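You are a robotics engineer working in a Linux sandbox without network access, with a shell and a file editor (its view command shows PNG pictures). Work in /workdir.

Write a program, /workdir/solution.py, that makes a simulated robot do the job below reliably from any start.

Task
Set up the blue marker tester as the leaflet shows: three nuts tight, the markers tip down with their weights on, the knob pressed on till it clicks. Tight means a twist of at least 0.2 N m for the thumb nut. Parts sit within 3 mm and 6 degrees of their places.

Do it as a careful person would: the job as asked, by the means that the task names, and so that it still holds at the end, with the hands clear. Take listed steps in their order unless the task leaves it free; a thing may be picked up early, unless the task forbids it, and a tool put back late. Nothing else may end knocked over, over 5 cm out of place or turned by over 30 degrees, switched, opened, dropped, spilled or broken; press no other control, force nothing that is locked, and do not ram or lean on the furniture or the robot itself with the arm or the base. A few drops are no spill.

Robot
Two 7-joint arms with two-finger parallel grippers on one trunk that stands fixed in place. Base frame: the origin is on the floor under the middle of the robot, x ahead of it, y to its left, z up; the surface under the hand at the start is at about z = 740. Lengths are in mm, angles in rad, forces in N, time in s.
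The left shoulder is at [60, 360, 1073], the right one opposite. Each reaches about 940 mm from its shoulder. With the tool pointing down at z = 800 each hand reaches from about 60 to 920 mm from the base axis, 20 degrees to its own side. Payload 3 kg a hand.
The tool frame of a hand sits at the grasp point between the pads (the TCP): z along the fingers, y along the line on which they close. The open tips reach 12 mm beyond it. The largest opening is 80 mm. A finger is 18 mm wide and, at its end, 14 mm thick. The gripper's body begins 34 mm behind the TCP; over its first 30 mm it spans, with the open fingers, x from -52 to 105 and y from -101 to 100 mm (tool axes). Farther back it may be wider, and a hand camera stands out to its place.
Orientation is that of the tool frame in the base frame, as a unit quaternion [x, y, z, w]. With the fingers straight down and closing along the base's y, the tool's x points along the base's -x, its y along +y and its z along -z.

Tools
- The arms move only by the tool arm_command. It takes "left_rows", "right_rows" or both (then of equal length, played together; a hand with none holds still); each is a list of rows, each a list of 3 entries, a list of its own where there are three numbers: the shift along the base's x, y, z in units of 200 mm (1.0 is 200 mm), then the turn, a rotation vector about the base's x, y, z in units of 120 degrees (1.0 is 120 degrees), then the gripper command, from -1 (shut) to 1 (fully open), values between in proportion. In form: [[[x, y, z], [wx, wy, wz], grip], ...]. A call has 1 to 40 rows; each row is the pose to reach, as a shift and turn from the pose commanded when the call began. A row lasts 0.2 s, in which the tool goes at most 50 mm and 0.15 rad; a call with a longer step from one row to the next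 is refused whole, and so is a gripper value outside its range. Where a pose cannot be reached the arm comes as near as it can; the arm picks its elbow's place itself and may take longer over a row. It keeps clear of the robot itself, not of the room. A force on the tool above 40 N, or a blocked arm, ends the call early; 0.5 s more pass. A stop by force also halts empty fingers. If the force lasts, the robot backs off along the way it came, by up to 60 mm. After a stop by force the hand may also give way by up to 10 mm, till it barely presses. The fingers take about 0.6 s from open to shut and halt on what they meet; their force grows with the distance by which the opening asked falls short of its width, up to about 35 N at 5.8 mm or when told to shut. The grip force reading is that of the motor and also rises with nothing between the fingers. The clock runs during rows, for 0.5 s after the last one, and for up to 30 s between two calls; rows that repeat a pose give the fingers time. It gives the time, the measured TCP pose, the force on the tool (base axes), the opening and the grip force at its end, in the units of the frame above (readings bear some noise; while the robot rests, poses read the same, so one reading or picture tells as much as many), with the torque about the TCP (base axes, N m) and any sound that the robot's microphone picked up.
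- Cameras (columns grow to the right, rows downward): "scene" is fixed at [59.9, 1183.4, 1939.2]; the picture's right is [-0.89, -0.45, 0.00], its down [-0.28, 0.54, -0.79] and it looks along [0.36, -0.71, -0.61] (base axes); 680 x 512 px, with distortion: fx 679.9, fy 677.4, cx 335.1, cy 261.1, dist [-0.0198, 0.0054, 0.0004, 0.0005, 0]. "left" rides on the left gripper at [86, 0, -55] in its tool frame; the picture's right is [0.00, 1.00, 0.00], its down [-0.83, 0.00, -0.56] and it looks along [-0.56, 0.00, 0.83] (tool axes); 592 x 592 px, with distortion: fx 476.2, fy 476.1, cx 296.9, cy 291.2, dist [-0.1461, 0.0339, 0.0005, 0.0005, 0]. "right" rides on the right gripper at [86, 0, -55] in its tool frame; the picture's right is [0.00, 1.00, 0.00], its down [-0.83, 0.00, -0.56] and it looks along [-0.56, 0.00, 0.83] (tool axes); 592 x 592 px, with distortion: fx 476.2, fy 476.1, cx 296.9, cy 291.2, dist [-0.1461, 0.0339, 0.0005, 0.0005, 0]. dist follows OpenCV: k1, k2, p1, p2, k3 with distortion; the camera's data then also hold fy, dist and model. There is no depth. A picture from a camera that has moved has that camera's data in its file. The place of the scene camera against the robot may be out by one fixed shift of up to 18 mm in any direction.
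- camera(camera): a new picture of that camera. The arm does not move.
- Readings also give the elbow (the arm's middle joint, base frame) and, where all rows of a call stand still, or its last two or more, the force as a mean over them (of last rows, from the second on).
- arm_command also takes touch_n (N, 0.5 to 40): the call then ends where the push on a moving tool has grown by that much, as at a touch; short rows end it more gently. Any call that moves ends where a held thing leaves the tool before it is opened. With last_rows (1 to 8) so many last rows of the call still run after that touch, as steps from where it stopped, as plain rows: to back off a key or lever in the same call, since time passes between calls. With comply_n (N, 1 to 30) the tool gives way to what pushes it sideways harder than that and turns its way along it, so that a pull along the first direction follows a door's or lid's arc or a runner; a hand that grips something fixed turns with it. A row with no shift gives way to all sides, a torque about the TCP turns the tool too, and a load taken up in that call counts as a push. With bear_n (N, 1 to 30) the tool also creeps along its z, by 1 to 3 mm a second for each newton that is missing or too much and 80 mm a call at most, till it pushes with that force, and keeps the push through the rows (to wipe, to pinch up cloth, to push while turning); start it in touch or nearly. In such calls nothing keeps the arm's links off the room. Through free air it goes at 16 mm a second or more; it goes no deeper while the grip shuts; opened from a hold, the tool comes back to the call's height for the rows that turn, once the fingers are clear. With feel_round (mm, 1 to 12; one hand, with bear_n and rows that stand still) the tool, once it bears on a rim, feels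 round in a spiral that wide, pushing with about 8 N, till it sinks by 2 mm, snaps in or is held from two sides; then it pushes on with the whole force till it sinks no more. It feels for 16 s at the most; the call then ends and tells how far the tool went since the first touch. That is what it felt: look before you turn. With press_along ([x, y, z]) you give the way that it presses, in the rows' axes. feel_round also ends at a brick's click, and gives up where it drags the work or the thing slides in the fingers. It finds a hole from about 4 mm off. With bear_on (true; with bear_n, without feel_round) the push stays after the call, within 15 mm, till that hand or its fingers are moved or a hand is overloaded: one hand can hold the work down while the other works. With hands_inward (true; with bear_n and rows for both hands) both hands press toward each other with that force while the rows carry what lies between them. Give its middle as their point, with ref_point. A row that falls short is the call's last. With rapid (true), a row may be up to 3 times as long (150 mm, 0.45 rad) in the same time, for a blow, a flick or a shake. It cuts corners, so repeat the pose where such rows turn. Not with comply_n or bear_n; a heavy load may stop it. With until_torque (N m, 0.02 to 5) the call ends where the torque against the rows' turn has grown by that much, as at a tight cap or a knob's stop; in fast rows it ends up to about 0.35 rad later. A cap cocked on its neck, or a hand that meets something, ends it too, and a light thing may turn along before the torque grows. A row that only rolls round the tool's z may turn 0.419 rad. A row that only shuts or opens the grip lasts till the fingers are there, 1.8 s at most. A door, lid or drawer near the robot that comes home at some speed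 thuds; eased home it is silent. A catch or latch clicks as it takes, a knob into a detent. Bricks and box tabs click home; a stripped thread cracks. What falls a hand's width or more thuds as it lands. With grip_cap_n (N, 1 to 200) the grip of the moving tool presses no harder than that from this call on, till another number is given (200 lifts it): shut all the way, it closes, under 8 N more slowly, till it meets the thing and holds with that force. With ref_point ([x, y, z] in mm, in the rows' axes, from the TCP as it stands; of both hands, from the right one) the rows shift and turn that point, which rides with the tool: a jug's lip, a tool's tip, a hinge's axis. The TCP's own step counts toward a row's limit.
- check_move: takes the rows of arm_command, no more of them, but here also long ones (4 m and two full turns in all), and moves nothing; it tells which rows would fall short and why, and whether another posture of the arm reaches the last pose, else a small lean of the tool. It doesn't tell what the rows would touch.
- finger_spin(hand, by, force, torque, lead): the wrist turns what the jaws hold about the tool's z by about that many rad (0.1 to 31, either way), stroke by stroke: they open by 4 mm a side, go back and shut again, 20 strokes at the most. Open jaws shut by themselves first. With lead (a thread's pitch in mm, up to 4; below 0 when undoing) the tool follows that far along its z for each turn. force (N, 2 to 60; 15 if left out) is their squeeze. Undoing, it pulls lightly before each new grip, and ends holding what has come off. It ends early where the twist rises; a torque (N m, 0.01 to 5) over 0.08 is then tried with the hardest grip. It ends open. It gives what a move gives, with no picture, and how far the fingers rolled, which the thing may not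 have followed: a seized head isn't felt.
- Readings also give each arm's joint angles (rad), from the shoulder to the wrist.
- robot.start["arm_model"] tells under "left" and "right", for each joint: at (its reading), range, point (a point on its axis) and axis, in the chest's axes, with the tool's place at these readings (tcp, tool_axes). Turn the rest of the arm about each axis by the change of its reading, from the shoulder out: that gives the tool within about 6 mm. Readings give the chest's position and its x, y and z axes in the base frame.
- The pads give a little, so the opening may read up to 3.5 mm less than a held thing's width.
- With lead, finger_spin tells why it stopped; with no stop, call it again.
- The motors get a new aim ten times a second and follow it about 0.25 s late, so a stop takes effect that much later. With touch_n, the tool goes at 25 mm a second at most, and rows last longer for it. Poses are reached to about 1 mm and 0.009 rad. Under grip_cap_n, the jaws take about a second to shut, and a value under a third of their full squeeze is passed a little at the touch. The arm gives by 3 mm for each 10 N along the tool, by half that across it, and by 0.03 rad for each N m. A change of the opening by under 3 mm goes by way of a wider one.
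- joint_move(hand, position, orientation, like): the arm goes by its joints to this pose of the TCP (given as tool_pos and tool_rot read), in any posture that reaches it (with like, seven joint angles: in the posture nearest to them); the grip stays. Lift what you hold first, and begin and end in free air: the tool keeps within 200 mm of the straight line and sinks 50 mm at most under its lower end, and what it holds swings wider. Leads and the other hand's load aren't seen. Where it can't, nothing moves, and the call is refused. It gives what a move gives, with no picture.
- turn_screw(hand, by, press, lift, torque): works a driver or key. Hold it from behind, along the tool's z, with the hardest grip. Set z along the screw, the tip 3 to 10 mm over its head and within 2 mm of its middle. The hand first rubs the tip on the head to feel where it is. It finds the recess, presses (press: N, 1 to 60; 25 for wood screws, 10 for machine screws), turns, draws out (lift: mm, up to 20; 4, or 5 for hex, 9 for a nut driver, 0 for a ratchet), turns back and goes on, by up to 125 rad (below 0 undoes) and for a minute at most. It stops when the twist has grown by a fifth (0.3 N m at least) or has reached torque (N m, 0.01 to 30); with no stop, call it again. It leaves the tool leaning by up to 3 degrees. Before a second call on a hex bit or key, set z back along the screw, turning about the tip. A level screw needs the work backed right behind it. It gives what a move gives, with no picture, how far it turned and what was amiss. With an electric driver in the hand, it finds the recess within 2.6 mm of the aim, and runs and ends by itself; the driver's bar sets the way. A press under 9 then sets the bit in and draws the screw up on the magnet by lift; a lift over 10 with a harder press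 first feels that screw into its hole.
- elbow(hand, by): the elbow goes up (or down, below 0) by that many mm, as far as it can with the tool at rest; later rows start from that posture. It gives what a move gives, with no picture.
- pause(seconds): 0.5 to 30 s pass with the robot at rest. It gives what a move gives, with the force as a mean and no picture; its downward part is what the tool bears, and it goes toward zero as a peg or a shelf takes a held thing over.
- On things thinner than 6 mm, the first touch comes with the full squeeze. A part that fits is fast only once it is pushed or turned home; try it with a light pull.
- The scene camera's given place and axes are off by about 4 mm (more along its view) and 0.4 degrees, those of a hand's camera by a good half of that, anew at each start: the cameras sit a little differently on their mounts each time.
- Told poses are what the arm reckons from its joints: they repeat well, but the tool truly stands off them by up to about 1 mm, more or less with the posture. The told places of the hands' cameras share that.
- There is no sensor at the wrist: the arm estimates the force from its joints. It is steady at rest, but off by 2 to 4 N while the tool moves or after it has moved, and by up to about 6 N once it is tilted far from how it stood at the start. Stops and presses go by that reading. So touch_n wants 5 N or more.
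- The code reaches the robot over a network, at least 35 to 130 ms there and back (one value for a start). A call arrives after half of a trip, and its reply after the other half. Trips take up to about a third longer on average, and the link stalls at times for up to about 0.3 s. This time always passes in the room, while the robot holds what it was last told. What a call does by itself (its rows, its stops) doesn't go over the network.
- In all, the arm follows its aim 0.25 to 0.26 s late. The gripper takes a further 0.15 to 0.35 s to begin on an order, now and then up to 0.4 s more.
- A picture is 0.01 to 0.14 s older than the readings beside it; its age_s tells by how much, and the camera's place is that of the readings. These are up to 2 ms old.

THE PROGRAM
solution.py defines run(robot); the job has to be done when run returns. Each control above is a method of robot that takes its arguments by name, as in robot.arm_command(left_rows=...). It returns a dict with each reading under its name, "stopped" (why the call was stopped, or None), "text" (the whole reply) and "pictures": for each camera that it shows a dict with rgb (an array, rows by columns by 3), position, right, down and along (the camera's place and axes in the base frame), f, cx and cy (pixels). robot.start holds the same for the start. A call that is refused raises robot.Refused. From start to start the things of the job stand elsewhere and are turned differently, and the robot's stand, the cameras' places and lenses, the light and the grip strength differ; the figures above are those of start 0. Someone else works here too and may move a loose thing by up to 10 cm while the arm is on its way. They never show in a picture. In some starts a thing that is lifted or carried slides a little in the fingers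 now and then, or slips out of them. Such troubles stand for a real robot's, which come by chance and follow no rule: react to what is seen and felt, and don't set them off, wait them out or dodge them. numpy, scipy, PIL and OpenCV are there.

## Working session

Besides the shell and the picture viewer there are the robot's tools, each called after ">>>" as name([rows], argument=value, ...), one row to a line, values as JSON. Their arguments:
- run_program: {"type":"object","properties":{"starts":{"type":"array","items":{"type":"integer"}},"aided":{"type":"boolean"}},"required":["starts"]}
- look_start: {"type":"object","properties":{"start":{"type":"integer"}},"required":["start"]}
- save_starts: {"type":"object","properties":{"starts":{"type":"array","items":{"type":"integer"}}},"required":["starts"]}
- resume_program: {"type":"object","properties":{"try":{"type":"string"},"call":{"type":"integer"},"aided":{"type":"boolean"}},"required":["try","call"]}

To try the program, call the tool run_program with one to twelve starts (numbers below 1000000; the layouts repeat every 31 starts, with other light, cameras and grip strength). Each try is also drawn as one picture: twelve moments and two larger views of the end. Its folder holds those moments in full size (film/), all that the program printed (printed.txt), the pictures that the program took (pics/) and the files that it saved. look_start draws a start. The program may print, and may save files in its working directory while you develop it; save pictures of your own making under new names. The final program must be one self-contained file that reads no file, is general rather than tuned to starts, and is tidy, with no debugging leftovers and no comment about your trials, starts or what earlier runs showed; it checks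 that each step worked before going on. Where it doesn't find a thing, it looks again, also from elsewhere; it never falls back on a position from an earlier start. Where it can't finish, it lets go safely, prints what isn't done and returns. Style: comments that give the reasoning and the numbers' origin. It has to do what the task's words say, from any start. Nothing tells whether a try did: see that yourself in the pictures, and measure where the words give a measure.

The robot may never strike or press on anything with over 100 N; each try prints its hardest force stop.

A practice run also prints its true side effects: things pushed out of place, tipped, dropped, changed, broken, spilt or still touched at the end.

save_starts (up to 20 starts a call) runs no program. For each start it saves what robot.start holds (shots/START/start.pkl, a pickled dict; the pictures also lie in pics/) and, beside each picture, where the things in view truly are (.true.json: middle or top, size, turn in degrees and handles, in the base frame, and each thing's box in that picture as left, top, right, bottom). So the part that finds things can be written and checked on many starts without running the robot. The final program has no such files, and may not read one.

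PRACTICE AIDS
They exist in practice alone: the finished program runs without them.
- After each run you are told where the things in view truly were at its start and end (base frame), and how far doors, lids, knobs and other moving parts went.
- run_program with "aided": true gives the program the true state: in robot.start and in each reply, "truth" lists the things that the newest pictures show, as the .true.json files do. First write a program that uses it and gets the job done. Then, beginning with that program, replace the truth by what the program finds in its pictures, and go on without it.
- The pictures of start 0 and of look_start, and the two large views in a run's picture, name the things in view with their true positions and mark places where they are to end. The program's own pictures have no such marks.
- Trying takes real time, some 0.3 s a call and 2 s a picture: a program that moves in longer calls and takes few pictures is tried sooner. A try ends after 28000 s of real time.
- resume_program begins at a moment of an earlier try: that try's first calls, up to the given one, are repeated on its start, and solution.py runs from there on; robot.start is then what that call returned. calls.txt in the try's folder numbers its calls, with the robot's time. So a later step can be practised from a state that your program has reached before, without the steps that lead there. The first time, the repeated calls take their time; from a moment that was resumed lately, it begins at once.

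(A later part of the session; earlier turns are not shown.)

```bash
cd /workdir; wc src/*; cat runs/046_start254/log.txt | tail -60 | cut -c1-260
```

```text
   196    929   7685 src/s1_shapes.py
   203   1380  10552 src/s2_vision.py
   181   1279   8943 src/s3_kit.py
   153    884   6806 src/s4_world.py
   280   1971  15878 src/s5_search.py
   492   3899  27354 src/s6_plan.py
   218   1273  10578 src/s7_arm.py
   336   2311  18785 src/s8_scene.py
   423   2434  21717 src/s9_job.py
  2482  16360 128298 total
    ring [627.2   2.2 752.4] T36.7
    weight [532.3  98.4 754. ] T0.0
    bush [556.   70.5 753.9] T90.0
    weight [514.7 -87.7 754. ] T0.0
    nut [579.9 156.9 753.2] T90.0
    weight [722.9  39.6 759.2] T31.2
    missing [] (37.9s)
[  24.2 c20] urgent: ['bush [556.   70.5 753.9] T90.0'] (58.9s)
[  24.2 c20] ASIDE weight
[  24.2 c20] TAKE weight [532.3  98.4 754. ] T0.0 left price 0.2 pitch 0 at [0.  0.  4.8] open 40 pick [532.3  98.4 758.8] lean 0 yaw 293 place [480.  168.  758.8] lean 0 yaw 285
      . 60.6 c21 r n28  p[399.5, -479.6, 1059.8] F[-2.4, 0.3, -1.2] T[0.08, -0.14, -0.04] w79.9 g0 e1373  
      . 65.3 c22 l n20  p[530.6, 103.1, 819.0] F[-1.4, -1.2, 0.3] T[0.11, -0.2, -0.11] w40.0 g0 e1329  
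[  65.3 c23] picture: #12 (0.0s)
[  65.3 c23] examine: weight was [532.3  98.4 754. ] T0.0 seen [532.8  97.8 754. ] T0.0 (0.2s)
      . 67.6 c24 l n7  p[533.0, 97.6, 786.4] F[0.2, -1.7, 0.8] T[0.11, -0.02, -0.1] w40.0 g0 e1309  
      . 68.6 c25 l n2  p[533.2, 98.2, 787.7] F[-0.9, 0.2, -2.3] T[0.04, -0.16, -0.05] w40.0 g0 e1310  
      . 70.8 c26 l n8 {'touch_n': 8} p[532.4, 97.0, 758.0] F[-1.1, -0.7, -1.2] T[0.08, -0.08, -0.1] w40.0 g0 e1293  
      . 72.0 c27 l n1  p[532.4, 97.0, 758.0] F[-0.7, 0.3, -1.1] T[-0.04, -0.06, -0.13] w25.4 g26 e1293  
      . 73.4 c28 l n4  p[531.9, 97.2, 776.3] F[-0.5, -1.6, -3.0] T[0.12, -0.16, -0.32] w25.4 g26 e1304  
      . 75.8 c29 l n9  p[480.5, 168.0, 785.7] F[-0.8, -1.9, -1.6] T[0.08, -0.15, -0.03] w25.4 g26 e1337  
      . 78.4 c30 l n9 {'touch_n': 8} p[480.7, 167.1, 757.8] F[0.6, -1.2, -0.9] T[0.04, -0.06, -0.09] w25.4 g26 e1320 stopped in row 9 (left hand): the force on the tool changed by as much as was asked; the commanded pose now li 
      . 79.6 c31 l n1  p[480.7, 167.1, 757.8] F[0.3, -0.7, -1.4] T[0.03, -0.09, -0.09] w36.4 g0 e1320  
      . 81.0 c32 l n4  p[480.5, 166.9, 777.7] F[-1.6, -0.5, -0.3] T[0.04, -0.27, -0.06] w36.4 g0 e1332  
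      . 83.1 c33 l n7  p[479.5, 172.0, 818.8] F[-2.0, -0.6, -2.4] T[0.01, -0.26, -0.14] w36.4 g0 e1356  
[  83.1 c34] picture: #13 (0.0s)
[  83.1 c34] examine: weight was [480.6 167.7 754. ] T0.0 seen [480.5 167.5 754. ] T0.0 (0.2s)
[  83.1 c34] ASIDE bush
[  83.1 c34] TAKE bush [556.   70.5 753.9] T90.0 right price 13.1 pitch -42 at [-2.8  0.   6.7] open 42 pick [549.3  70.2 756.7] lean 48 yaw 183 place [526.4  71.1 763.5] lean 34 yaw 30
      . 87.9 c35 l n11  p[400.5, 479.6, 1060.3] F[0.2, -1.0, 0.6] T[0.06, -0.13, -0.07] w36.4 g0 e1383  
      . 94.5 c36 r n30  p[553.0, 70.5, 801.9] F[-2.5, 1.3, -1.0] T[-0.09, -0.41, 0.01] w41.9 g0 e1180  
[  94.5 c37] picture: #14 (0.0s)
[  94.5 c37] examine: bush was [556.   70.5 753.9] T90.0 seen [555.8  71.4 753.9] T90.0 (0.2s)
      . 96.8 c38 r n7  p[549.6, 70.3, 785.6] F[-1.5, -1.6, -1.1] T[0.27, -0.18, 0.14] w41.9 g0 e1169  
      . 97.8 c39 r n2  p[549.2, 71.5, 784.5] F[-0.5, -0.5, -0.5] T[0.03, -0.05, 0.11] w41.9 g0 e1165  
      . 100.0 c40 r n8 {'touch_n': 8} p[549.1, 71.6, 756.7] F[-2.4, 1.0, -1.3] T[-0.01, -0.33, -0.06] w41.9 g0 e1140  
      . 101.7 c41 r n1  p[549.6, 71.3, 756.2] F[-2.1, 0.4, -2.4] T[0.22, -0.17, 0.11] w27.4 g25 e1142  
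      . 103.1 c42 r n4  p[549.4, 71.1, 774.7] F[-1.8, -0.3, -0.3] T[0.14, -0.26, 0.07] w27.4 g25 e1158  
      . 109.7 c43 r n30  p[526.1, 71.3, 790.8] F[-1.8, -1.0, 1.3] T[0.38, -0.13, 0.09] w27.4 g26 e1258  
      . 112.1 c44 r n9 {'touch_n': 8} p[527.2, 70.8, 763.5] F[-2.8, -0.6, 0.3] T[0.35, -0.26, -0.02] w27.4 g26 e1236 stopped in row 9 (right hand): the force on the tool changed by as much as was asked; the commanded pose now l 
      . 113.3 c45 r n1  p[527.2, 70.8, 763.5] F[-2.6, -0.5, -0.2] T[0.34, -0.24, 0.03] w38.3 g0 e1236  
      . 114.7 c46 r n4  p[527.4, 70.6, 783.8] F[-2.7, -1.3, -0.8] T[0.24, -0.37, -0.16] w38.3 g0 e1251  
      . 116.2 c47 r n11  p[526.6, 70.8, 803.9] F[-3.0, -0.1, -0.5] T[0.22, -0.17, -0.16] w38.3 g0 e1277  ['right hand out of reach, approached as far as the arm can: row 4 (row 4: joint 3 at its end (1 is at the shoulder); short by 5.0 mm and 0.14 rad)']
[ 116.2 c47] PRINT Looking again: the right arm fell short of its aim by 16 mm.
      . 117.0 c48 r n15  p[522.4, 49.0, 812.1] F[-2.4, 0.7, -1.6] T[0.19, -0.23, -0.03] w38.3 g0 e1290  ['right hand out of reach, approached as far as the arm can: row 1 (row 1: joint 3 at its end (1 is at the shoulder); short by 21.0 mm and 0.035 rad)']
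[ 117.0 c48] PRINT Looking again: the right arm fell short of its aim by 597 mm.
      . 117.8 c49 r n15  p[519.3, 34.8, 818.3] F[-0.8, 0.7, -2.0] T[0.1, 0.09, -0.04] w38.3 g0 e1300  ['right hand out of reach, approached as far as the arm can: row 1 (row 1: joint 3 at its end (1 is at the shoulder); short by 27.0 mm and 0.035 rad)']
[ 117.8 c49] PRINT Looking again: the right arm fell short of its aim by 581 mm.
      . 118.7 c50 r n14  p[515.9, 21.0, 823.5] F[0.3, 0.8, 1.2] T[0.07, 0.09, -0.03] w38.3 g0 e1308  ['right hand out of reach, approached as far as the arm can: row 1 (row 1: joint 3 at its end (1 is at the shoulder); short by 30.0 mm and 0.035 rad)']
[ 118.7 c50] PRINT Looking again: the right arm fell short of its aim by 566 mm.
      . 119.6 c51 r n14  p[512.8, 8.9, 828.7] F[-0.6, -0.5, 1.4] T[0.15, 0.07, 0.08] w38.3 g0 e1316  ['right hand out of reach, approached as far as the arm can: row 1 (row 1: joint 3 at its end (1 is at the shoulder); short by 29.0 mm and 0.035 rad)']
[ 119.6 c51] PRINT Looking again: the right arm fell short of its aim by 552 mm.
      . 120.5 c52 r n14  p[509.4, -4.7, 834.4] F[-2.0, -2.1, -0.5] T[0.45, -0.08, 0.08] w38.3 g0 e1323  ['right hand out of reach, approached as far as the arm can: row 1 (row 1: joint 3 at its end (1 is at the shoulder); short by 28.0 mm and 0.035 rad)']
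[ 120.5 c52] PRINT Looking again: the right arm fell short of its aim by 537 mm.
      . 121.3 c53 r n13  p[506.3, -17.4, 838.7] F[-1.5, 0.7, 0.9] T[0.16, -0.07, 0.03] w38.3 g0 e1329  ['right hand out of reach, approached as far as the arm can: row 1 (row 1: joint 3 at its end (1 is at the shoulder); short by 31.0 mm and 0.035 rad)']
[ 121.3 c53] PRINT Looking again: the right arm fell short of its aim by 524 mm.
      . 122.1 c54 r n13  p[503.5, -29.3, 843.7] F[-1.3, -1.4, 1.3] T[0.19, -0.05, -0.06] w38.3 g0 e1336  ['right hand out of reach, approached as far as the arm can: row 1 (row 1: joint 3 at its end (1 is at the shoulder); short by 30.0 mm and 0.035 rad)']
[ 122.1 c54] PRINT Looking again: the right arm fell short of its aim by 511 mm.
      . 123.0 c55 r n13  p[500.6, -41.6, 849.0] F[-2.6, -1.5, -0.2] T[0.33, -0.26, -0.06] w38.3 g0 e1342  ['right hand out of reach, approached as far as the arm can: row 1 (row 1: joint 3 at its end (1 is at the shoulder); short by 28.0 mm and 0.035 rad)']
      . 126.7 c56 r n13  p[399.7, -479.6, 1059.2] F[-1.5, 0.0, 0.2] T[0.09, -0.06, 0.2] w38.3 g0 e1314  
[ 126.7 c56] PRINT Not done: the knob, the thrust ring, the disc, the nut on the spindle, the left pillar, the right pillar, the bar, the left nut, the right nut, the left bush, the middle bush, the right bush, the black marker, the blue marker, the red marker
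```

```bash
cd /workdir; cat src/s7_arm*; ls runs/046_start254; cat build.sh
```

```text
# ---------------------------------------------------------------- the arms

ROW_SHIFT, ROW_TURN = 45, 0.14  # mm and radians per row, a little under the robot's limits
ROW_ROLL = 0.4                  # the same for a row that only rolls about the fingers
SLOW_ROLL = 0.065               # at this pace the torque reads true to 0.05 N m
TOUCH = 8                       # N; the force reading is off by up to 4 N in motion
ALOFT = 1060                    # a height at which a hand is clear of everything


class Trouble(Exception):
    """Something didn't go as planned; the scene has to be looked at again."""


class Hands:
    """The two arms and their latest readings."""

    def __init__(self, robot):
        self.robot, self.readings = robot, robot.start
        self.clicked = False
        self.arms = {side: Arm(self, side) for side in SIDES}

    def drive(self, paths, **options):
        """Plays rows of (pose, opening) for one arm or both. Gives the reason of a stop, or None."""
        origins = {arm: arm.pose for arm in paths}
        length = max(map(len, paths.values()))
        for first in range(0, length, 40):
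            rows = {}
            for arm, path in paths.items():
                origin = origins[arm]
                piece = (path + path[-1:] * length)[first:min(first + 40, length)]
                rows[arm.side + '_rows'] = [[((pose.p - origin.p) / 200).tolist(),
                                             (turn_vector(pose.R @ origin.R.T) / np.radians(120)).tolist(),
                                             min(float(opening), 80) / 40 - 1] for pose, opening in piece]
                origins[arm], arm.opening = piece[-1]
            try:
                self.readings = self.robot.arm_command(**rows, **options)
            except self.robot.Refused as refusal:
                raise Trouble(f'a move was refused: {refusal}') from None
            self.clicked |= bool(re.search('heard:.*(snap|click)', self.readings['text']))
            if self.readings['stopped']:
                return self.readings['stopped']
        return None

    def use(self, side, room):
        """One arm works at a time; the other waits well to its own side."""
        for arm in self.arms.values():
            if arm.side != side:
                arm.park(room)
        return self.arms[side]


class Arm:
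    def __init__(self, hands, side):
        self.hands, self.side = hands, side
        self.opening = self.width           # as last told
        self.mount, self.cast = None, None  # of its camera, once they are measured
        self.thing, self.held = None, None  # what it holds, and that thing's pose in the tool frame
        self.grasp, self.source = None, None  # how it took that thing, and from where

    def reading(self, name):
        return self.hands.readings[f'{self.side}_{name}']

    @property
    def pose(self):
        return Pose(self.reading('tool_pos'), Rotation.from_quat(self.reading('tool_rot')).as_matrix())

    @property
    def width(self):
        return self.reading('grip_width')

    @property
    def load(self):
        """The pose of what it holds."""
        return self.pose @ self.held

    @property
    def bulk(self):
        """Points on what it holds, in the tool frame, or None."""
        return self.held(self.thing.kind.shape.skin(4)) if self.thing else None

    def carrying(self, pose):
        """The tool pose that gives this pose to what it holds."""
        return pose @ self.held.inverse()

    def leg(self, start, end, step=ROW_SHIFT, opening=None):
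        """The rows of a straight move."""
        length, angle = sweep(self.side, start, end)
        count = int(max(length / step, angle / ROW_TURN)) + 1
        return [(Pose(p, R), self.opening if opening is None else opening)
                for p, R in zip(*between(self.side, start, end, np.arange(1, count + 1) / count))]

    def play(self, rows, **options):
        """Plays rows; only a stop that the options ask for is no trouble."""
        stop = self.hands.drive({self: rows}, **options)
        if self.thing and ('left the tool' in (stop or '') or not self.grips(self.thing.kind)):
            name, self.thing = self.thing.kind.name, None
            raise Trouble(f'the {name} slipped out of the {self.side} hand')
        if stop and (not options or 'passed its limit' in stop):
            raise Trouble(f'the {self.side} arm met something: {stop}')
        return stop

    def grips(self, kind):
        """The pads give, so the opening reads up to 3.5 mm less than what they hold."""
        return kind.width - 4.5 < self.width < kind.width + 3

    def move(self, end, step=20):
        rows = self.leg(self.pose, end, step)
        self.play(rows + rows[-1:])

    def feel(self, *corners, force=TOUCH):
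        """Goes slowly from corner to corner, and tells whether it met something on the way."""
        rows = [row for start, end in zip(corners, corners[1:]) for row in self.leg(start, end, 5)]
        return bool(self.play(rows + rows[-1:], touch_n=force))

    def regrip_rows(self, start, angle):
        """The rows that let go of a nut, roll back by the angle and grip it again."""
        wide = NUT.width + RELEASE
        back = roll_rows(start, angle, wide, ROW_ROLL)
        return [(start, wide), *back, (back[-1][0], 0)]

    def run_down(self, angle, strokes):
        """Turns a nut down the free part of its thread."""
        down = roll_rows(self.pose, -angle, 0, ROW_ROLL)
        self.play((down + down[-1:] + self.regrip_rows(down[-1][0], angle)) * strokes)

    def twist(self, angle, torque):
        """One stroke on a nut, slow enough for the torque to read true. Tells whether it met the torque."""
        start = self.pose
        met = self.play(roll_rows(start, -angle, 0, SLOW_ROLL), until_torque=torque)
        self.play(self.regrip_rows(self.pose, sweep(self.side, start, self.pose)[1]))
        return bool(met)

    def set_fingers(self, opening):
        self.play([(self.pose, opening)])

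    def let_go(self):
        """Opens the fingers a little, and draws them off along their own line."""
        self.thing = None
        self.set_fingers(self.width + RELEASE + 1)
        self.move(self.pose.shifted(20 * approach(self.pose.R)), 8)

    def travel(self, room, end, opening=None):
        """Up, across and down. The arm lags, so it rests for a row or two at each corner."""
        start = self.pose
        widths = sorted([self.width, self.width if opening is None else opening])
        corners, rows = [start, *route(room, self.side, start, end, *widths, self.bulk), end], []
        for i, (here, there) in enumerate(zip(corners, corners[1:])):
            if i % 2:
                rows += self.leg(here, there, opening=opening)
            elif np.linalg.norm(there.p - here.p) > 0.5:
                rows += rows[-1:] + self.leg(here, there, 20, opening if i else None)
            else:
                continue
            rows += rows[-1:]
        self.play(rows)
        length, angle = sweep(self.side, self.pose, end)
        if length > 8 or angle > 0.08:
            raise Trouble(f'the {self.side} arm fell short of its aim by {length:.0f} mm')

    def land(self, room, end, beyond=0):
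        """Comes down to a pose, by touch wherever the hand is within 6 mm of something. Gives the mm that it fell short."""
        near = room.sinking(self.side, end.p[None], end.R[None], self.width, self.width, self.bulk)[0, 2]
        above = end.shifted(18 * approach(end.R))
        top = above.shifted(max(10, near - 12) * UP)
        self.travel(room, top)
        self.feel(top, above, end.shifted(-beyond * UP))
        if 3 < self.pose.p[2] - end.p[2] < 18:
            # The force reading jumps now and then; a real obstacle stops the hand a second time.
            self.feel(self.pose, end.shifted(-beyond * UP))
        return self.pose.p[2] - end.p[2]

    def park(self, room):
        place = Pose([400, 480 * SIDES[self.side], ALOFT], DOWN)
        if np.linalg.norm(self.pose.p - place.p) > 20:
            self.travel(room, place)

    def picture(self):
        return self.hands.robot.camera(camera=self.side)['pictures'][self.side], self.pose, self.width

    def view(self, picture, tool, width, *blind):
        return View(picture, tool @ self.mount, self.cast, [*map(tool, finger_hulls(width)), *blind])

    def look(self):
        return self.view(*self.picture())

    def look_past_load(self):
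        """Takes a picture, and corrects from it how the part sits between the pads: they fix it across, but
        it may have slid or swung between them. Gives the view of what lies beyond."""
        kind, shot = self.thing.kind, self.picture()
        across = self.pose.R[:, 1]
        axes = np.array([unit(np.cross(across, UP)), across, approach(self.pose.R)]).T
        view = self.view(*shot).closer(self.load.p, kind.size + 20, 2.5)
        poses, prices = [fit(kind.shape, self.load, [view], [1, 0.15, 0.8, 0.4, 0.8, 0.4], WIDE, axes=axes)[0]], [0]
        for aside, slide, swung in itertools.product((0, -4, 4, -8, 8), (0, 5, 10, 15, 20), (0, -9, 9)):
            start = self.pose.shifted(aside * axes[:, 0] - slide * UP) @ Pose(R=turn([0, np.radians(swung), 0])) @ self.held
            poses.append(fit(kind.shape, start, [view], [1.5, 0.15, 2, 0.4, 3, 0.4], WIDE, axes=axes)[0])
            # One view confuses slide and swing a little, so a fit that has moved must be clearly better.
            prices.append(0.12 + 0.02 * abs(aside) + 0.01 * slide + 0.008 * abs(swung))
        proofs = [borne_out(kind.shape, pose, view) for pose in poses]
        scores = np.array([proof.sum() for proof in proofs]) / max(map(len, proofs))
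        best = np.argmax(scores * (1 - np.array(prices)))
        if scores[best] > SEEN:
            self.held = self.pose.inverse() @ poses[best]
        return self.view(*shot, self.load(kind.shape.skin(4)))


def roll_rows(start, angle, opening, step):
    """The rows of a turn about the vertical. Only a hand that stands straight may roll faster than it turns."""
    axis, step = (-start.axis, step) if start.tilt > 178.5 else (UP, min(step, ROW_TURN))
    return [(Pose(start.p, turn(a * axis) @ start.R), opening) for a in np.linspace(0, angle, int(abs(angle) / step) + 2)[1:]]


def looking_from(side, eye, yaw, pitch):
    """The tool pose that puts the camera at eye, or as near to it as the arm reaches."""
    R = about_z(yaw) @ turn([0, np.radians(pitch), 0]) @ DOWN
    return within_reach(side, Pose(eye - R @ NOMINAL_MOUNT.p, R), SPAN - 10)
calls.txt
film
film.png
log.txt
pics
printed.txt
shots.pkl
solution.py
#!/bin/sh
# ./build.sh -> with the logging footer; ./build.sh final -> without
cd /workdir
cat src/s*.py > solution.py
[ "$1" = final ] || cat foot.py >> solution.py
python -c "import ast;ast.parse(open('/workdir/solution.py').read())" && wc -l solution.py
```

```bash
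cd /workdir; cat src/s9_job*
```

```text
# ---------------------------------------------------------------- the job

# The survey: where the left and the right camera go, from the tester's middle, and the hands' yaw and
# pitch. From 400 mm over the mat each place is seen twice or more; the last two stops look straight
# down into the gap behind the tester.
SURVEY = (((-270, 400), (-270, 20), 0, 18), ((-270, 200), (-270, -200), 0, 18),
          ((-90, 170), (-70, -220), 0, 15), ((-70, 400), (-90, 20), 0, 15),
          ((110, 380), (110, 20), 180, 34), ((110, 170), (110, -190), 180, 34))
SURVEY_SHIFTS = (0, 0), (-25, -50), (20, 50), (-40, 20), (10, -90)  # so that no survey repeats the last
HOVER = 18      # mm over a mouth from which the camera sees past the held part
TIGHT = 0.2     # N m, as the task asks
TIP_OFF = 0.8     # mm from the guide's middle; with its tip further off, a marker rolls round to lean away from it
MOST_FAILURES = 8  # of one step


class Job:
    def __init__(self, robot):
        self.hands, self.scene, self.steps = Hands(robot), Scene(), leaflet()
        self.surveys, self.exact = 0, False

    @property
    def undone(self):
        return [step for step in self.steps if not step.thing]

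    def work(self):
        """Whatever goes wrong, the answer is the same: empty the hands, look at everything again, go on."""
        while self.undone and self.undone[0].failures < MOST_FAILURES:
            try:
                self.empty_hands()
                self.survey()
                # What can't be got out early may come free once more parts are off the table.
                for thing in self.scene.urgent(self.undone) if self.undone[0].failures < MOST_FAILURES / 2 else ():
                    self.get_out(thing)
                for _, alike in itertools.groupby(self.undone, key=lambda step: step.kind):
                    for i, step in enumerate(alike):
                        if not i and step.kind in (MARKER, WEIGHT):
                            self.inspect()
                        self.perform(step)
                self.exact = self.inspect()
            except (Trouble, ValueError, LookupError, StopIteration) as trouble:
                # The latter kinds come of pictures in which nothing of what was sought shows.
                print(f'Looking again: {trouble}.')
                for step in self.undone[:1]:
                    step.failures += 1

    def empty_hands(self):
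        """Sets down what is held, and lifts both hands clear."""
        for arm in self.hands.arms.values():
            if arm.thing:
                arm.look_past_load()
                self.set_down(arm, self.scene.parking_place(arm))
            elif not arm.opening:
                arm.let_go()
            arm.park(self.scene.room())

    def finish(self):
        """Leaves the hands empty and clear. What can't be taken to a bare place is lowered where it is."""
        for attempt in range(4):
            with contextlib.suppress(Trouble):
                for arm in self.hands.arms.values():
                    if arm.thing and attempt > 1:
                        arm.feel(arm.pose, arm.pose.at_height(TABLE))
                        arm.let_go()
                return self.empty_hands()

    # ---- looking

    def rough_centre(self):
        """The tester is the one large blue thing in the first pictures."""
        if self.scene.tester:
            return self.scene.tester.pose.p[:2]
        views = [View(picture, Pose(picture['position'], np.array([picture[axis] for axis in ('right', 'down', 'along')]).T),
                      colour_cast([picture])) for picture in self.hands.robot.start['pictures'].values()]
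        return footprint_matches(TESTER, *blue_maps(views), range(-45, 45, 5))[0].p[:2]

    def survey(self):
        centre = self.rough_centre() + SURVEY_SHIFTS[self.surveys % len(SURVEY_SHIFTS)]
        self.surveys += 1
        shots = {arm: [] for arm in self.hands.arms.values()}
        for *places, yaw, pitch in SURVEY:
            paths = {arm: arm.leg(arm.pose, looking_from(arm.side, np.r_[centre + at, TABLE + 400], yaw, pitch), opening=80)
                     for arm, at in zip(shots, places)}
            stop = self.hands.drive({arm: rows + rows[-1:] * 2 for arm, rows in paths.items()})
            if stop:
                raise Trouble(f'an arm met something: {stop}')
            for arm in shots:
                shots[arm].append(arm.picture())
        for arm in shots:
            if not arm.mount:
                pictures = [picture for picture, _, _ in shots[arm]]
                arm.mount, arm.cast = true_mount(pictures[:3], arm.width)[0], colour_cast(pictures)
        self.scene.take_stock([arm.view(*shot) for arm in shots for shot in shots[arm]],
                              [step for step in self.undone if step.kind is self.undone[0].kind])

    def examine(self, arm, thing, tool, opening=None, reach=9):
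        """Looks at a thing from close by, and gives its pose or None. If it isn't as expected, or
        leans on something, a second picture from another side decides."""
        scene, views = self.scene.less(arm.thing), []
        room, relief = scene.room(), scene.relief(thing)
        top = thing.pose.p + max(thing.skin(4)[:, 2].max() - thing.pose.p[2] - 20, 0) * UP
        while len(views) < 2:
            arm.travel(room, vantage(room, relief, arm.side, tool, opening or arm.width, top, views, arm.bulk), opening)
            views.append(arm.look_past_load() if arm.thing else arm.look())
            seen = scene.find_again(thing, views, reach)
            if seen and agree(thing.kind, seen, thing.pose, 4) and not leans(seen):
                break
        return seen

    def follow(self, arm, thing, tool, reach=9):
        """Notes where a thing that was just moved has come to."""
        seen = self.examine(arm, thing, tool, reach=reach)
        if not seen:
            raise self.lose(thing)
        thing.pose = seen

    def lose(self, thing):
        self.scene.things.remove(thing)
        self.scene.ghosts.append(thing)
        return Trouble(f'the {thing.kind.name} is not where it was')

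    def gauge(self):
        """Looks at the markers from three sides, from so low that their tips show under the bar."""
        scene, centre = self.scene, self.scene.tester.pose([*GUIDES[1], 70])
        room, views = scene.room(), []
        arm = self.hands.use(nearer_side(centre), room)
        for yaw in -48, 0, 48:
            arm.travel(room, looking_from(arm.side, centre + about_z(yaw) @ [-170, 0, 165], yaw, -14), 80)
            views.append(arm.look())
        unseen = scene.gauge(views)
        for step in self.steps[-3:]:
            if step.thing in unseen:
                step.undo()
                raise Trouble(f'{step.title} is not on its marker')

    def inspect(self):
        """The plays of bar, bush and marker add up at the weights, and if these sit right, so does all that is
        under them. A weight that is nearly 3 mm off is set anew, and a tip that is off is set right beforehand.
        Tells whether all weights are within the 3 mm."""
        scene = self.scene
        # The pictures err by some 0.2 mm, so the limit starts well under 3 mm. A weight that is set anew may
        # come out worse than before, so each round is a little less strict.
        for limit in np.linspace(2.5, 3, 11):
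            self.gauge()
            offs = {step: np.linalg.norm(step.thing.pose.p - scene.goal(step).p) for step in self.steps[-3:] if step.thing}
            astray = []
            for marker, weight in zip(self.steps[-6:-3], self.steps[-3:]):
                tip_off = marker.thing and np.linalg.norm(scene.tip_offset(marker, marker.thing.pose)) > TIP_OFF
                if offs[weight] > limit if weight.thing else tip_off:
                    astray.append((tip_off and marker, weight.thing and weight))
            if not astray or limit == 3:
                return all(off < 3 for off in offs.values())
            for marker, weight in astray:
                if weight:
                    thing = weight.thing
                    weight.undo()
                    if marker and (plan := scene.plan_aside(thing)):
                        self.set_aside(thing, plan)
                if marker:
                    self.reseat(marker)
                if weight:
                    self.perform(weight, anew=True)

    # ---- moving parts

    def take(self, thing, plan, lift=18):
        """Grips a thing and gives the arm; gives None if it lies otherwise than the plan has it."""
        scene, kind = self.scene, thing.kind
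        arm = self.hands.use(plan.side, scene.room())
        seen = self.examine(arm, thing, plan.pick, plan.opening)
        if not seen:
            # A part that a new survey has found again at a doubtful place is tried by touch.
            if not haunted(scene.ghosts, kind, thing.pose):
                raise self.lose(thing)
            seen = thing.pose
        moved, same = change(kind, thing.pose, seen), agree(kind, seen, thing.pose, 6)
        thing.pose, pick, room = seen, moved @ plan.pick, scene.room(thing)
        if not same or room.sinking(arm.side, pick.p[None], pick.R[None], kind.width, plan.opening)[0, 0] > 0.5:
            return None
        barred, thing.barred = thing.barred, (*thing.barred, (plan.side, plan.grasp.pitch))
        arm.travel(scene.room(), pick.shifted(18 * approach(pick.R) + 10 * UP), plan.opening)
        if arm.land(room, pick) > 3:
            raise Trouble(f'the fingers met something at the {kind.name}')
        arm.set_fingers(0)
        if not arm.grips(kind):
            raise self.lose(thing)
        # The pads centre the part between them and square it up.
        arm.thing, arm.grasp, arm.source, thing.barred = thing, plan.grasp, moved @ plan.source, barred
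        arm.held = Pose(arm.pose.inverse()(seen.p) * [1, 0, 1], plan.grasp.tool.R.T)
        arm.move(arm.pose.shifted(lift * approach(pick.R)), 8)
        return arm

    def set_down(self, arm, target):
        thing = arm.thing
        # The far end of a bar that is held off its middle hangs lower.
        if arm.land(self.scene.room(thing), arm.carrying(target), beyond=3) > 12 + abs(arm.grasp.tool.p[1]) / 3:
            # Till the next survey, a twin of the part stands in for whatever is there.
            self.scene.things.append(Thing(thing.kind, target))
            raise Trouble(f'the place meant for the {thing.kind.name} is taken')
        thing.pose = target if target is arm.source else at_rest(thing.kind, arm.load)
        thing.lodged, thing.barred = False, ()
        arm.let_go()

    def set_aside(self, thing, plan):
        if arm := self.take(thing, plan):
            self.set_down(arm, plan.target)
            thing.moves += 1
            self.follow(arm, thing, arm.pose.shifted(-20 * UP))

    def rake(self, thing, marker, plan):
        """Draws a part out with a marker, stroke by stroke, till a hand can get at it with room to spare."""
        arm = self.take(marker, plan)
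        if not arm:
            return
        scene, lender = self.scene.less(marker), next((step for step in self.steps if step.thing is marker), None)
        if lender:
            lender.undo()
        rake = functools.partial(Rake, scene.relief(thing), arm.side)
        stroke = rake(arm.held, thing).plan()
        for strokes in range(20):
            if not stroke:
                break
            self.follow(arm, thing, stroke[1].shifted(40 * UP), reach=24)
            aside, task = strokes and self.scene.plan_aside(thing), rake(arm.held, thing)
            stroke = None if aside and (aside.picking < 7 or task.arrived) else task.plan()
            if stroke:
                start, end, place = stroke
                arm.travel(scene.room(), start.shifted(38 * UP))
                if not arm.feel(arm.pose, start):
                    arm.feel(start, end)
                    thing.pose, thing.barred = at_rest(thing.kind, Pose([*place, 0], thing.pose.R)), ()
                # Backing off first keeps the marker from dragging the part up with it.
                back = arm.pose.shifted(2 * unit(start.p - end.p))
                arm.feel(arm.pose, back, back.shifted(38 * UP), force=2 * TOUCH)
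        arm.look_past_load()
        if lender:
            self.insert(arm, lender, arm.source)
            self.perform(lender)
        else:
            self.set_down(arm, arm.source)

    def make_way(self, thing):
        """Sets aside the thing or the next one that is in its way. Raking is better than laying markers down.
        If all of these are fitted, one that bears no weight yet is borrowed."""
        found = self.scene.next_aside(thing)
        markers = self.scene.loose(MARKER) or [
            step.thing for step, load in zip(self.steps[-6:-3], self.steps[-3:]) if step.thing and not load.thing]
        if (not found or found[0].kind is MARKER or len(thing.barred) > 1) and (tool := self.scene.choose_rake(thing, markers)):
            self.rake(thing, *tool)
        elif found:
            self.set_aside(*found)
        else:
            thing.barred = ()
            raise Trouble(f'no way to get at the {thing.kind.name}')

    def get_out(self, thing):
        moves = thing.moves
        for _ in range(10):
            if thing.moves == moves:
                self.make_way(thing)

    def fetch(self, step):
        """Gets the step's part into a hand, in a grasp with which it can be fitted."""
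        for _ in range(14):
            thing, plan = self.scene.choose(step)
            if not thing:
                raise Trouble(f'no {step.kind.name} is to be seen')
            if not plan:
                self.make_way(thing)
            elif arm := self.take(thing, plan):
                return arm, plan
        raise Trouble(f'no grasp suits the {step.kind.name}')

    # ---- fitting parts

    def perform(self, step, anew=False):
        thing = None if anew else next(self.parts_for_goal(step), None)
        if not thing:
            arm, plan = self.fetch(step)
            thing = arm.thing
            self.insert(arm, step, plan.target)
        if step.kind is NUT:
            self.check(self.tighten(step, thing), step, thing, 0)
        if step.kind is not WEIGHT:
            thing.pose = self.scene.place(step)
        thing.fitted, thing.lodged, step.thing = True, True, thing
        print(f'Fitted {step.title}.')

    def parts_for_goal(self, step):
        """After trouble, the part may be at its place already."""
        for thing in self.scene.parts_for(step):
            off = thing.pose.p - self.scene.goal(step).p
            if np.hypot(*off[:2]) < step.slack and -3 < off[2] < step.left_over + 2.5 and (self.hands.clicked or step.kind is not KNOB):
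                yield thing

    def aim(self, arm, step, room):
        """From the hover, gives the tool poses that have the part upright at the mouth and at the goal."""
        for _ in range(3):
            goal, mouth = self.scene.sight(step, arm.look_past_load(), arm.thing)
            upright = change(step.kind, arm.load, goal) @ arm.load
            entry = arm.carrying(Pose(mouth - step.kind.bottom * UP, upright.R))
            length, angle = sweep(arm.side, arm.pose, entry.shifted(HOVER * UP))
            if length < 5 and angle < 0.05:
                break
            arm.travel(room, entry.shifted(HOVER * UP))
        return entry, arm.carrying(upright).shifted(step.left_over * UP)

    def insert(self, arm, step, target):
        """Lowers the part by touch. Once it is 5 mm in, it is steered to its place on the tester: parts with
        play would else add their errors up. If it stops short, the hand feels round for the way in."""
        thing, room = arm.thing, self.scene.room(arm.thing)
        arm.travel(room, arm.carrying(target).shifted((step.depth - step.left_over + HOVER) * UP))
        for attempt in range(3):
            entry, home = self.aim(arm, step, room)
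            thing.pose, thing.lodged = self.scene.goal(step).shifted(step.left_over * UP), True
            arm.move(entry.shifted(4 * UP), 8)
            inside = entry.shifted(-min(5, step.depth - step.left_over) * UP)
            if inside.p[2] < home.p[2] + 8:
                arm.feel(arm.pose, inside, home, home.shifted(-4 * UP), force=TOUCH + 6 * (step.kind is KNOB))
            elif not arm.feel(arm.pose, inside, home.shifted(3 * UP)):
                # Each call starts from the measured pose, so each halt takes out the arm's error.
                arm.feel(arm.pose, home.shifted(self.tipping(step) if step.kind is WEIGHT else -4 * UP))
            if self.short(arm, step, home) and attempt:
                arm.play([(arm.pose, 0)] * 2, bear_n=12 + 10 * (step.kind is KNOB), feel_round=4, press_along=[0, 0, -1])
                arm.feel(arm.pose, arm.pose.at_height(home.p[2] - 4))
            if not self.short(arm, step, home):
                if step.kind is BAR:
                    # To the left end of its play. The arm gives by the rest, which makes about 12 N.
                    arm.move(arm.pose.shifted(self.scene.tester.pose.R @ [0, 3, 0.5]))
                if step.kind is MARKER:
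                    self.centre_tip(arm, step)
                arm.let_go()
                return self.check(arm, step, thing, step.left_over)
            arm.move(arm.pose.at_height(entry.p[2] + HOVER), 8)
        raise Trouble(f"{step.title} doesn't go home")

    def centre_tip(self, arm, step):
        """Sets a marker down anew till its tip is right under the guide. Each move errs by some 0.4 mm."""
        down = arm.pose.p[2] - 0.4
        for _ in range(7):
            off = self.scene.sight_tip(step, arm.look(), arm.thing)
            if np.linalg.norm(off) < TIP_OFF / 2:
                break
            tip = arm.load(MARKER.bottom * UP)
            there = (Pose(tip - off, swing(arm.load.axis, UP)) @ Pose(-tip) @ arm.pose).at_height(down)
            arm.play([(pose, 0) for pose in (arm.pose.at_height(down + 3), *[there.shifted(3 * UP)] * 2, there, there)])

    def reseat(self, step):
        """Grips a marker where it stands, to set its tip right."""
        marker = step.thing
        plan = plan_move(self.scene.room(marker), marker, tip_in_view(marker.pose, 60))
        if plan:
            step.undo()
            if arm := self.take(marker, replace(plan, pick=plan.place, opening=MARKER.width + RELEASE), lift=0):
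                self.centre_tip(arm, step)
                arm.let_go()
            self.perform(step)

    def tipping(self, step):
        """From a weight's place to where it is let go, just above its seat: far enough to the side to tip the
        marker over, not so far as to lever its tip. The side is that on which the lean takes it least far off."""
        marker = self.steps[self.steps.index(step) - 3].thing
        guide = self.scene.place(step).p - self.scene.goal(step).p
        return 1.85 * unit(LEVER * self.scene.tip_offset(step, marker.pose) - guide) + 1.2 * UP

    def short(self, arm, step, home):
        off = arm.pose.p - home.p
        if step.kind is KNOB:
            return not self.hands.clicked
        return off[2] > (1.8 if step.kind is NUT else 3) or np.hypot(*off[:2]) > 6

    def check(self, arm, step, thing, height):
        """Looks whether the part, now let go, sits where it should."""
        goal = thing.pose = self.scene.goal(step).shifted(height * UP)
        self.follow(arm, thing, arm.pose.shifted(-20 * UP))
        if not agree(step.kind, thing.pose, goal, step.slack, 6):
            raise Trouble(f"{step.title} doesn't sit right")

    def tighten(self, step, nut):
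        """Turns a nut down stroke by stroke, within the angle in which the hand has room."""
        side, start, degrees = plan_strokes(self.scene.room(nut), self.scene.goal(step))
        if not degrees:
            raise Trouble(f'no room to turn {step.title}')
        arm, wide = self.hands.use(side, self.scene.room()), NUT.width + RELEASE
        seen = self.examine(arm, nut, start, wide)
        if not seen:
            raise self.lose(nut)
        start = start.shifted((seen.p - self.scene.goal(step).p) * [1, 1, 0])
        arm.travel(self.scene.room(), start.shifted(28 * UP), wide)
        if arm.land(self.scene.room(nut), start) > 3:
            raise Trouble(f'the fingers met something at {step.title}')
        arm.set_fingers(0)
        if not arm.grips(NUT):
            raise Trouble(f'{step.title} is not on its thread')
        # All but the last tenth of a turn of the thread runs free.
        stroke, free = np.radians(degrees), 2 * np.pi * (step.left_over / PITCH - 0.1)
        if seen.p[2] > self.scene.goal(step).p[2] + step.left_over / 2:
            strokes = int(free / stroke) + 1
            arm.run_down(free / strokes, strokes)
        # The torque that is asked must be met twice, since one reading may be wrong. Two more strokes
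        # then add a margin, as far as the pads hold.
        met = 0
        for _ in range(int(free / min(stroke, np.pi / 2)) + 4):
            met += arm.twist(min(stroke, np.pi / 2), TIGHT)
            if met == 2:
                for _ in range(2):
                    arm.twist(min(stroke, 1.1), TIGHT + 0.15)
                arm.let_go()
                return arm
        raise Trouble(f"{step.title} doesn't get tight")


def run(robot):
    job = Job(robot)
    try:
        job.work()
    finally:
        job.finish()
        if job.undone:
            print('Not done: ' + ', '.join(step.title for step in job.undone) + '.')
        else:
            print('The tester is set up.' if job.exact else 'All is fitted, but a weight may be over 3 mm off its place.')
```

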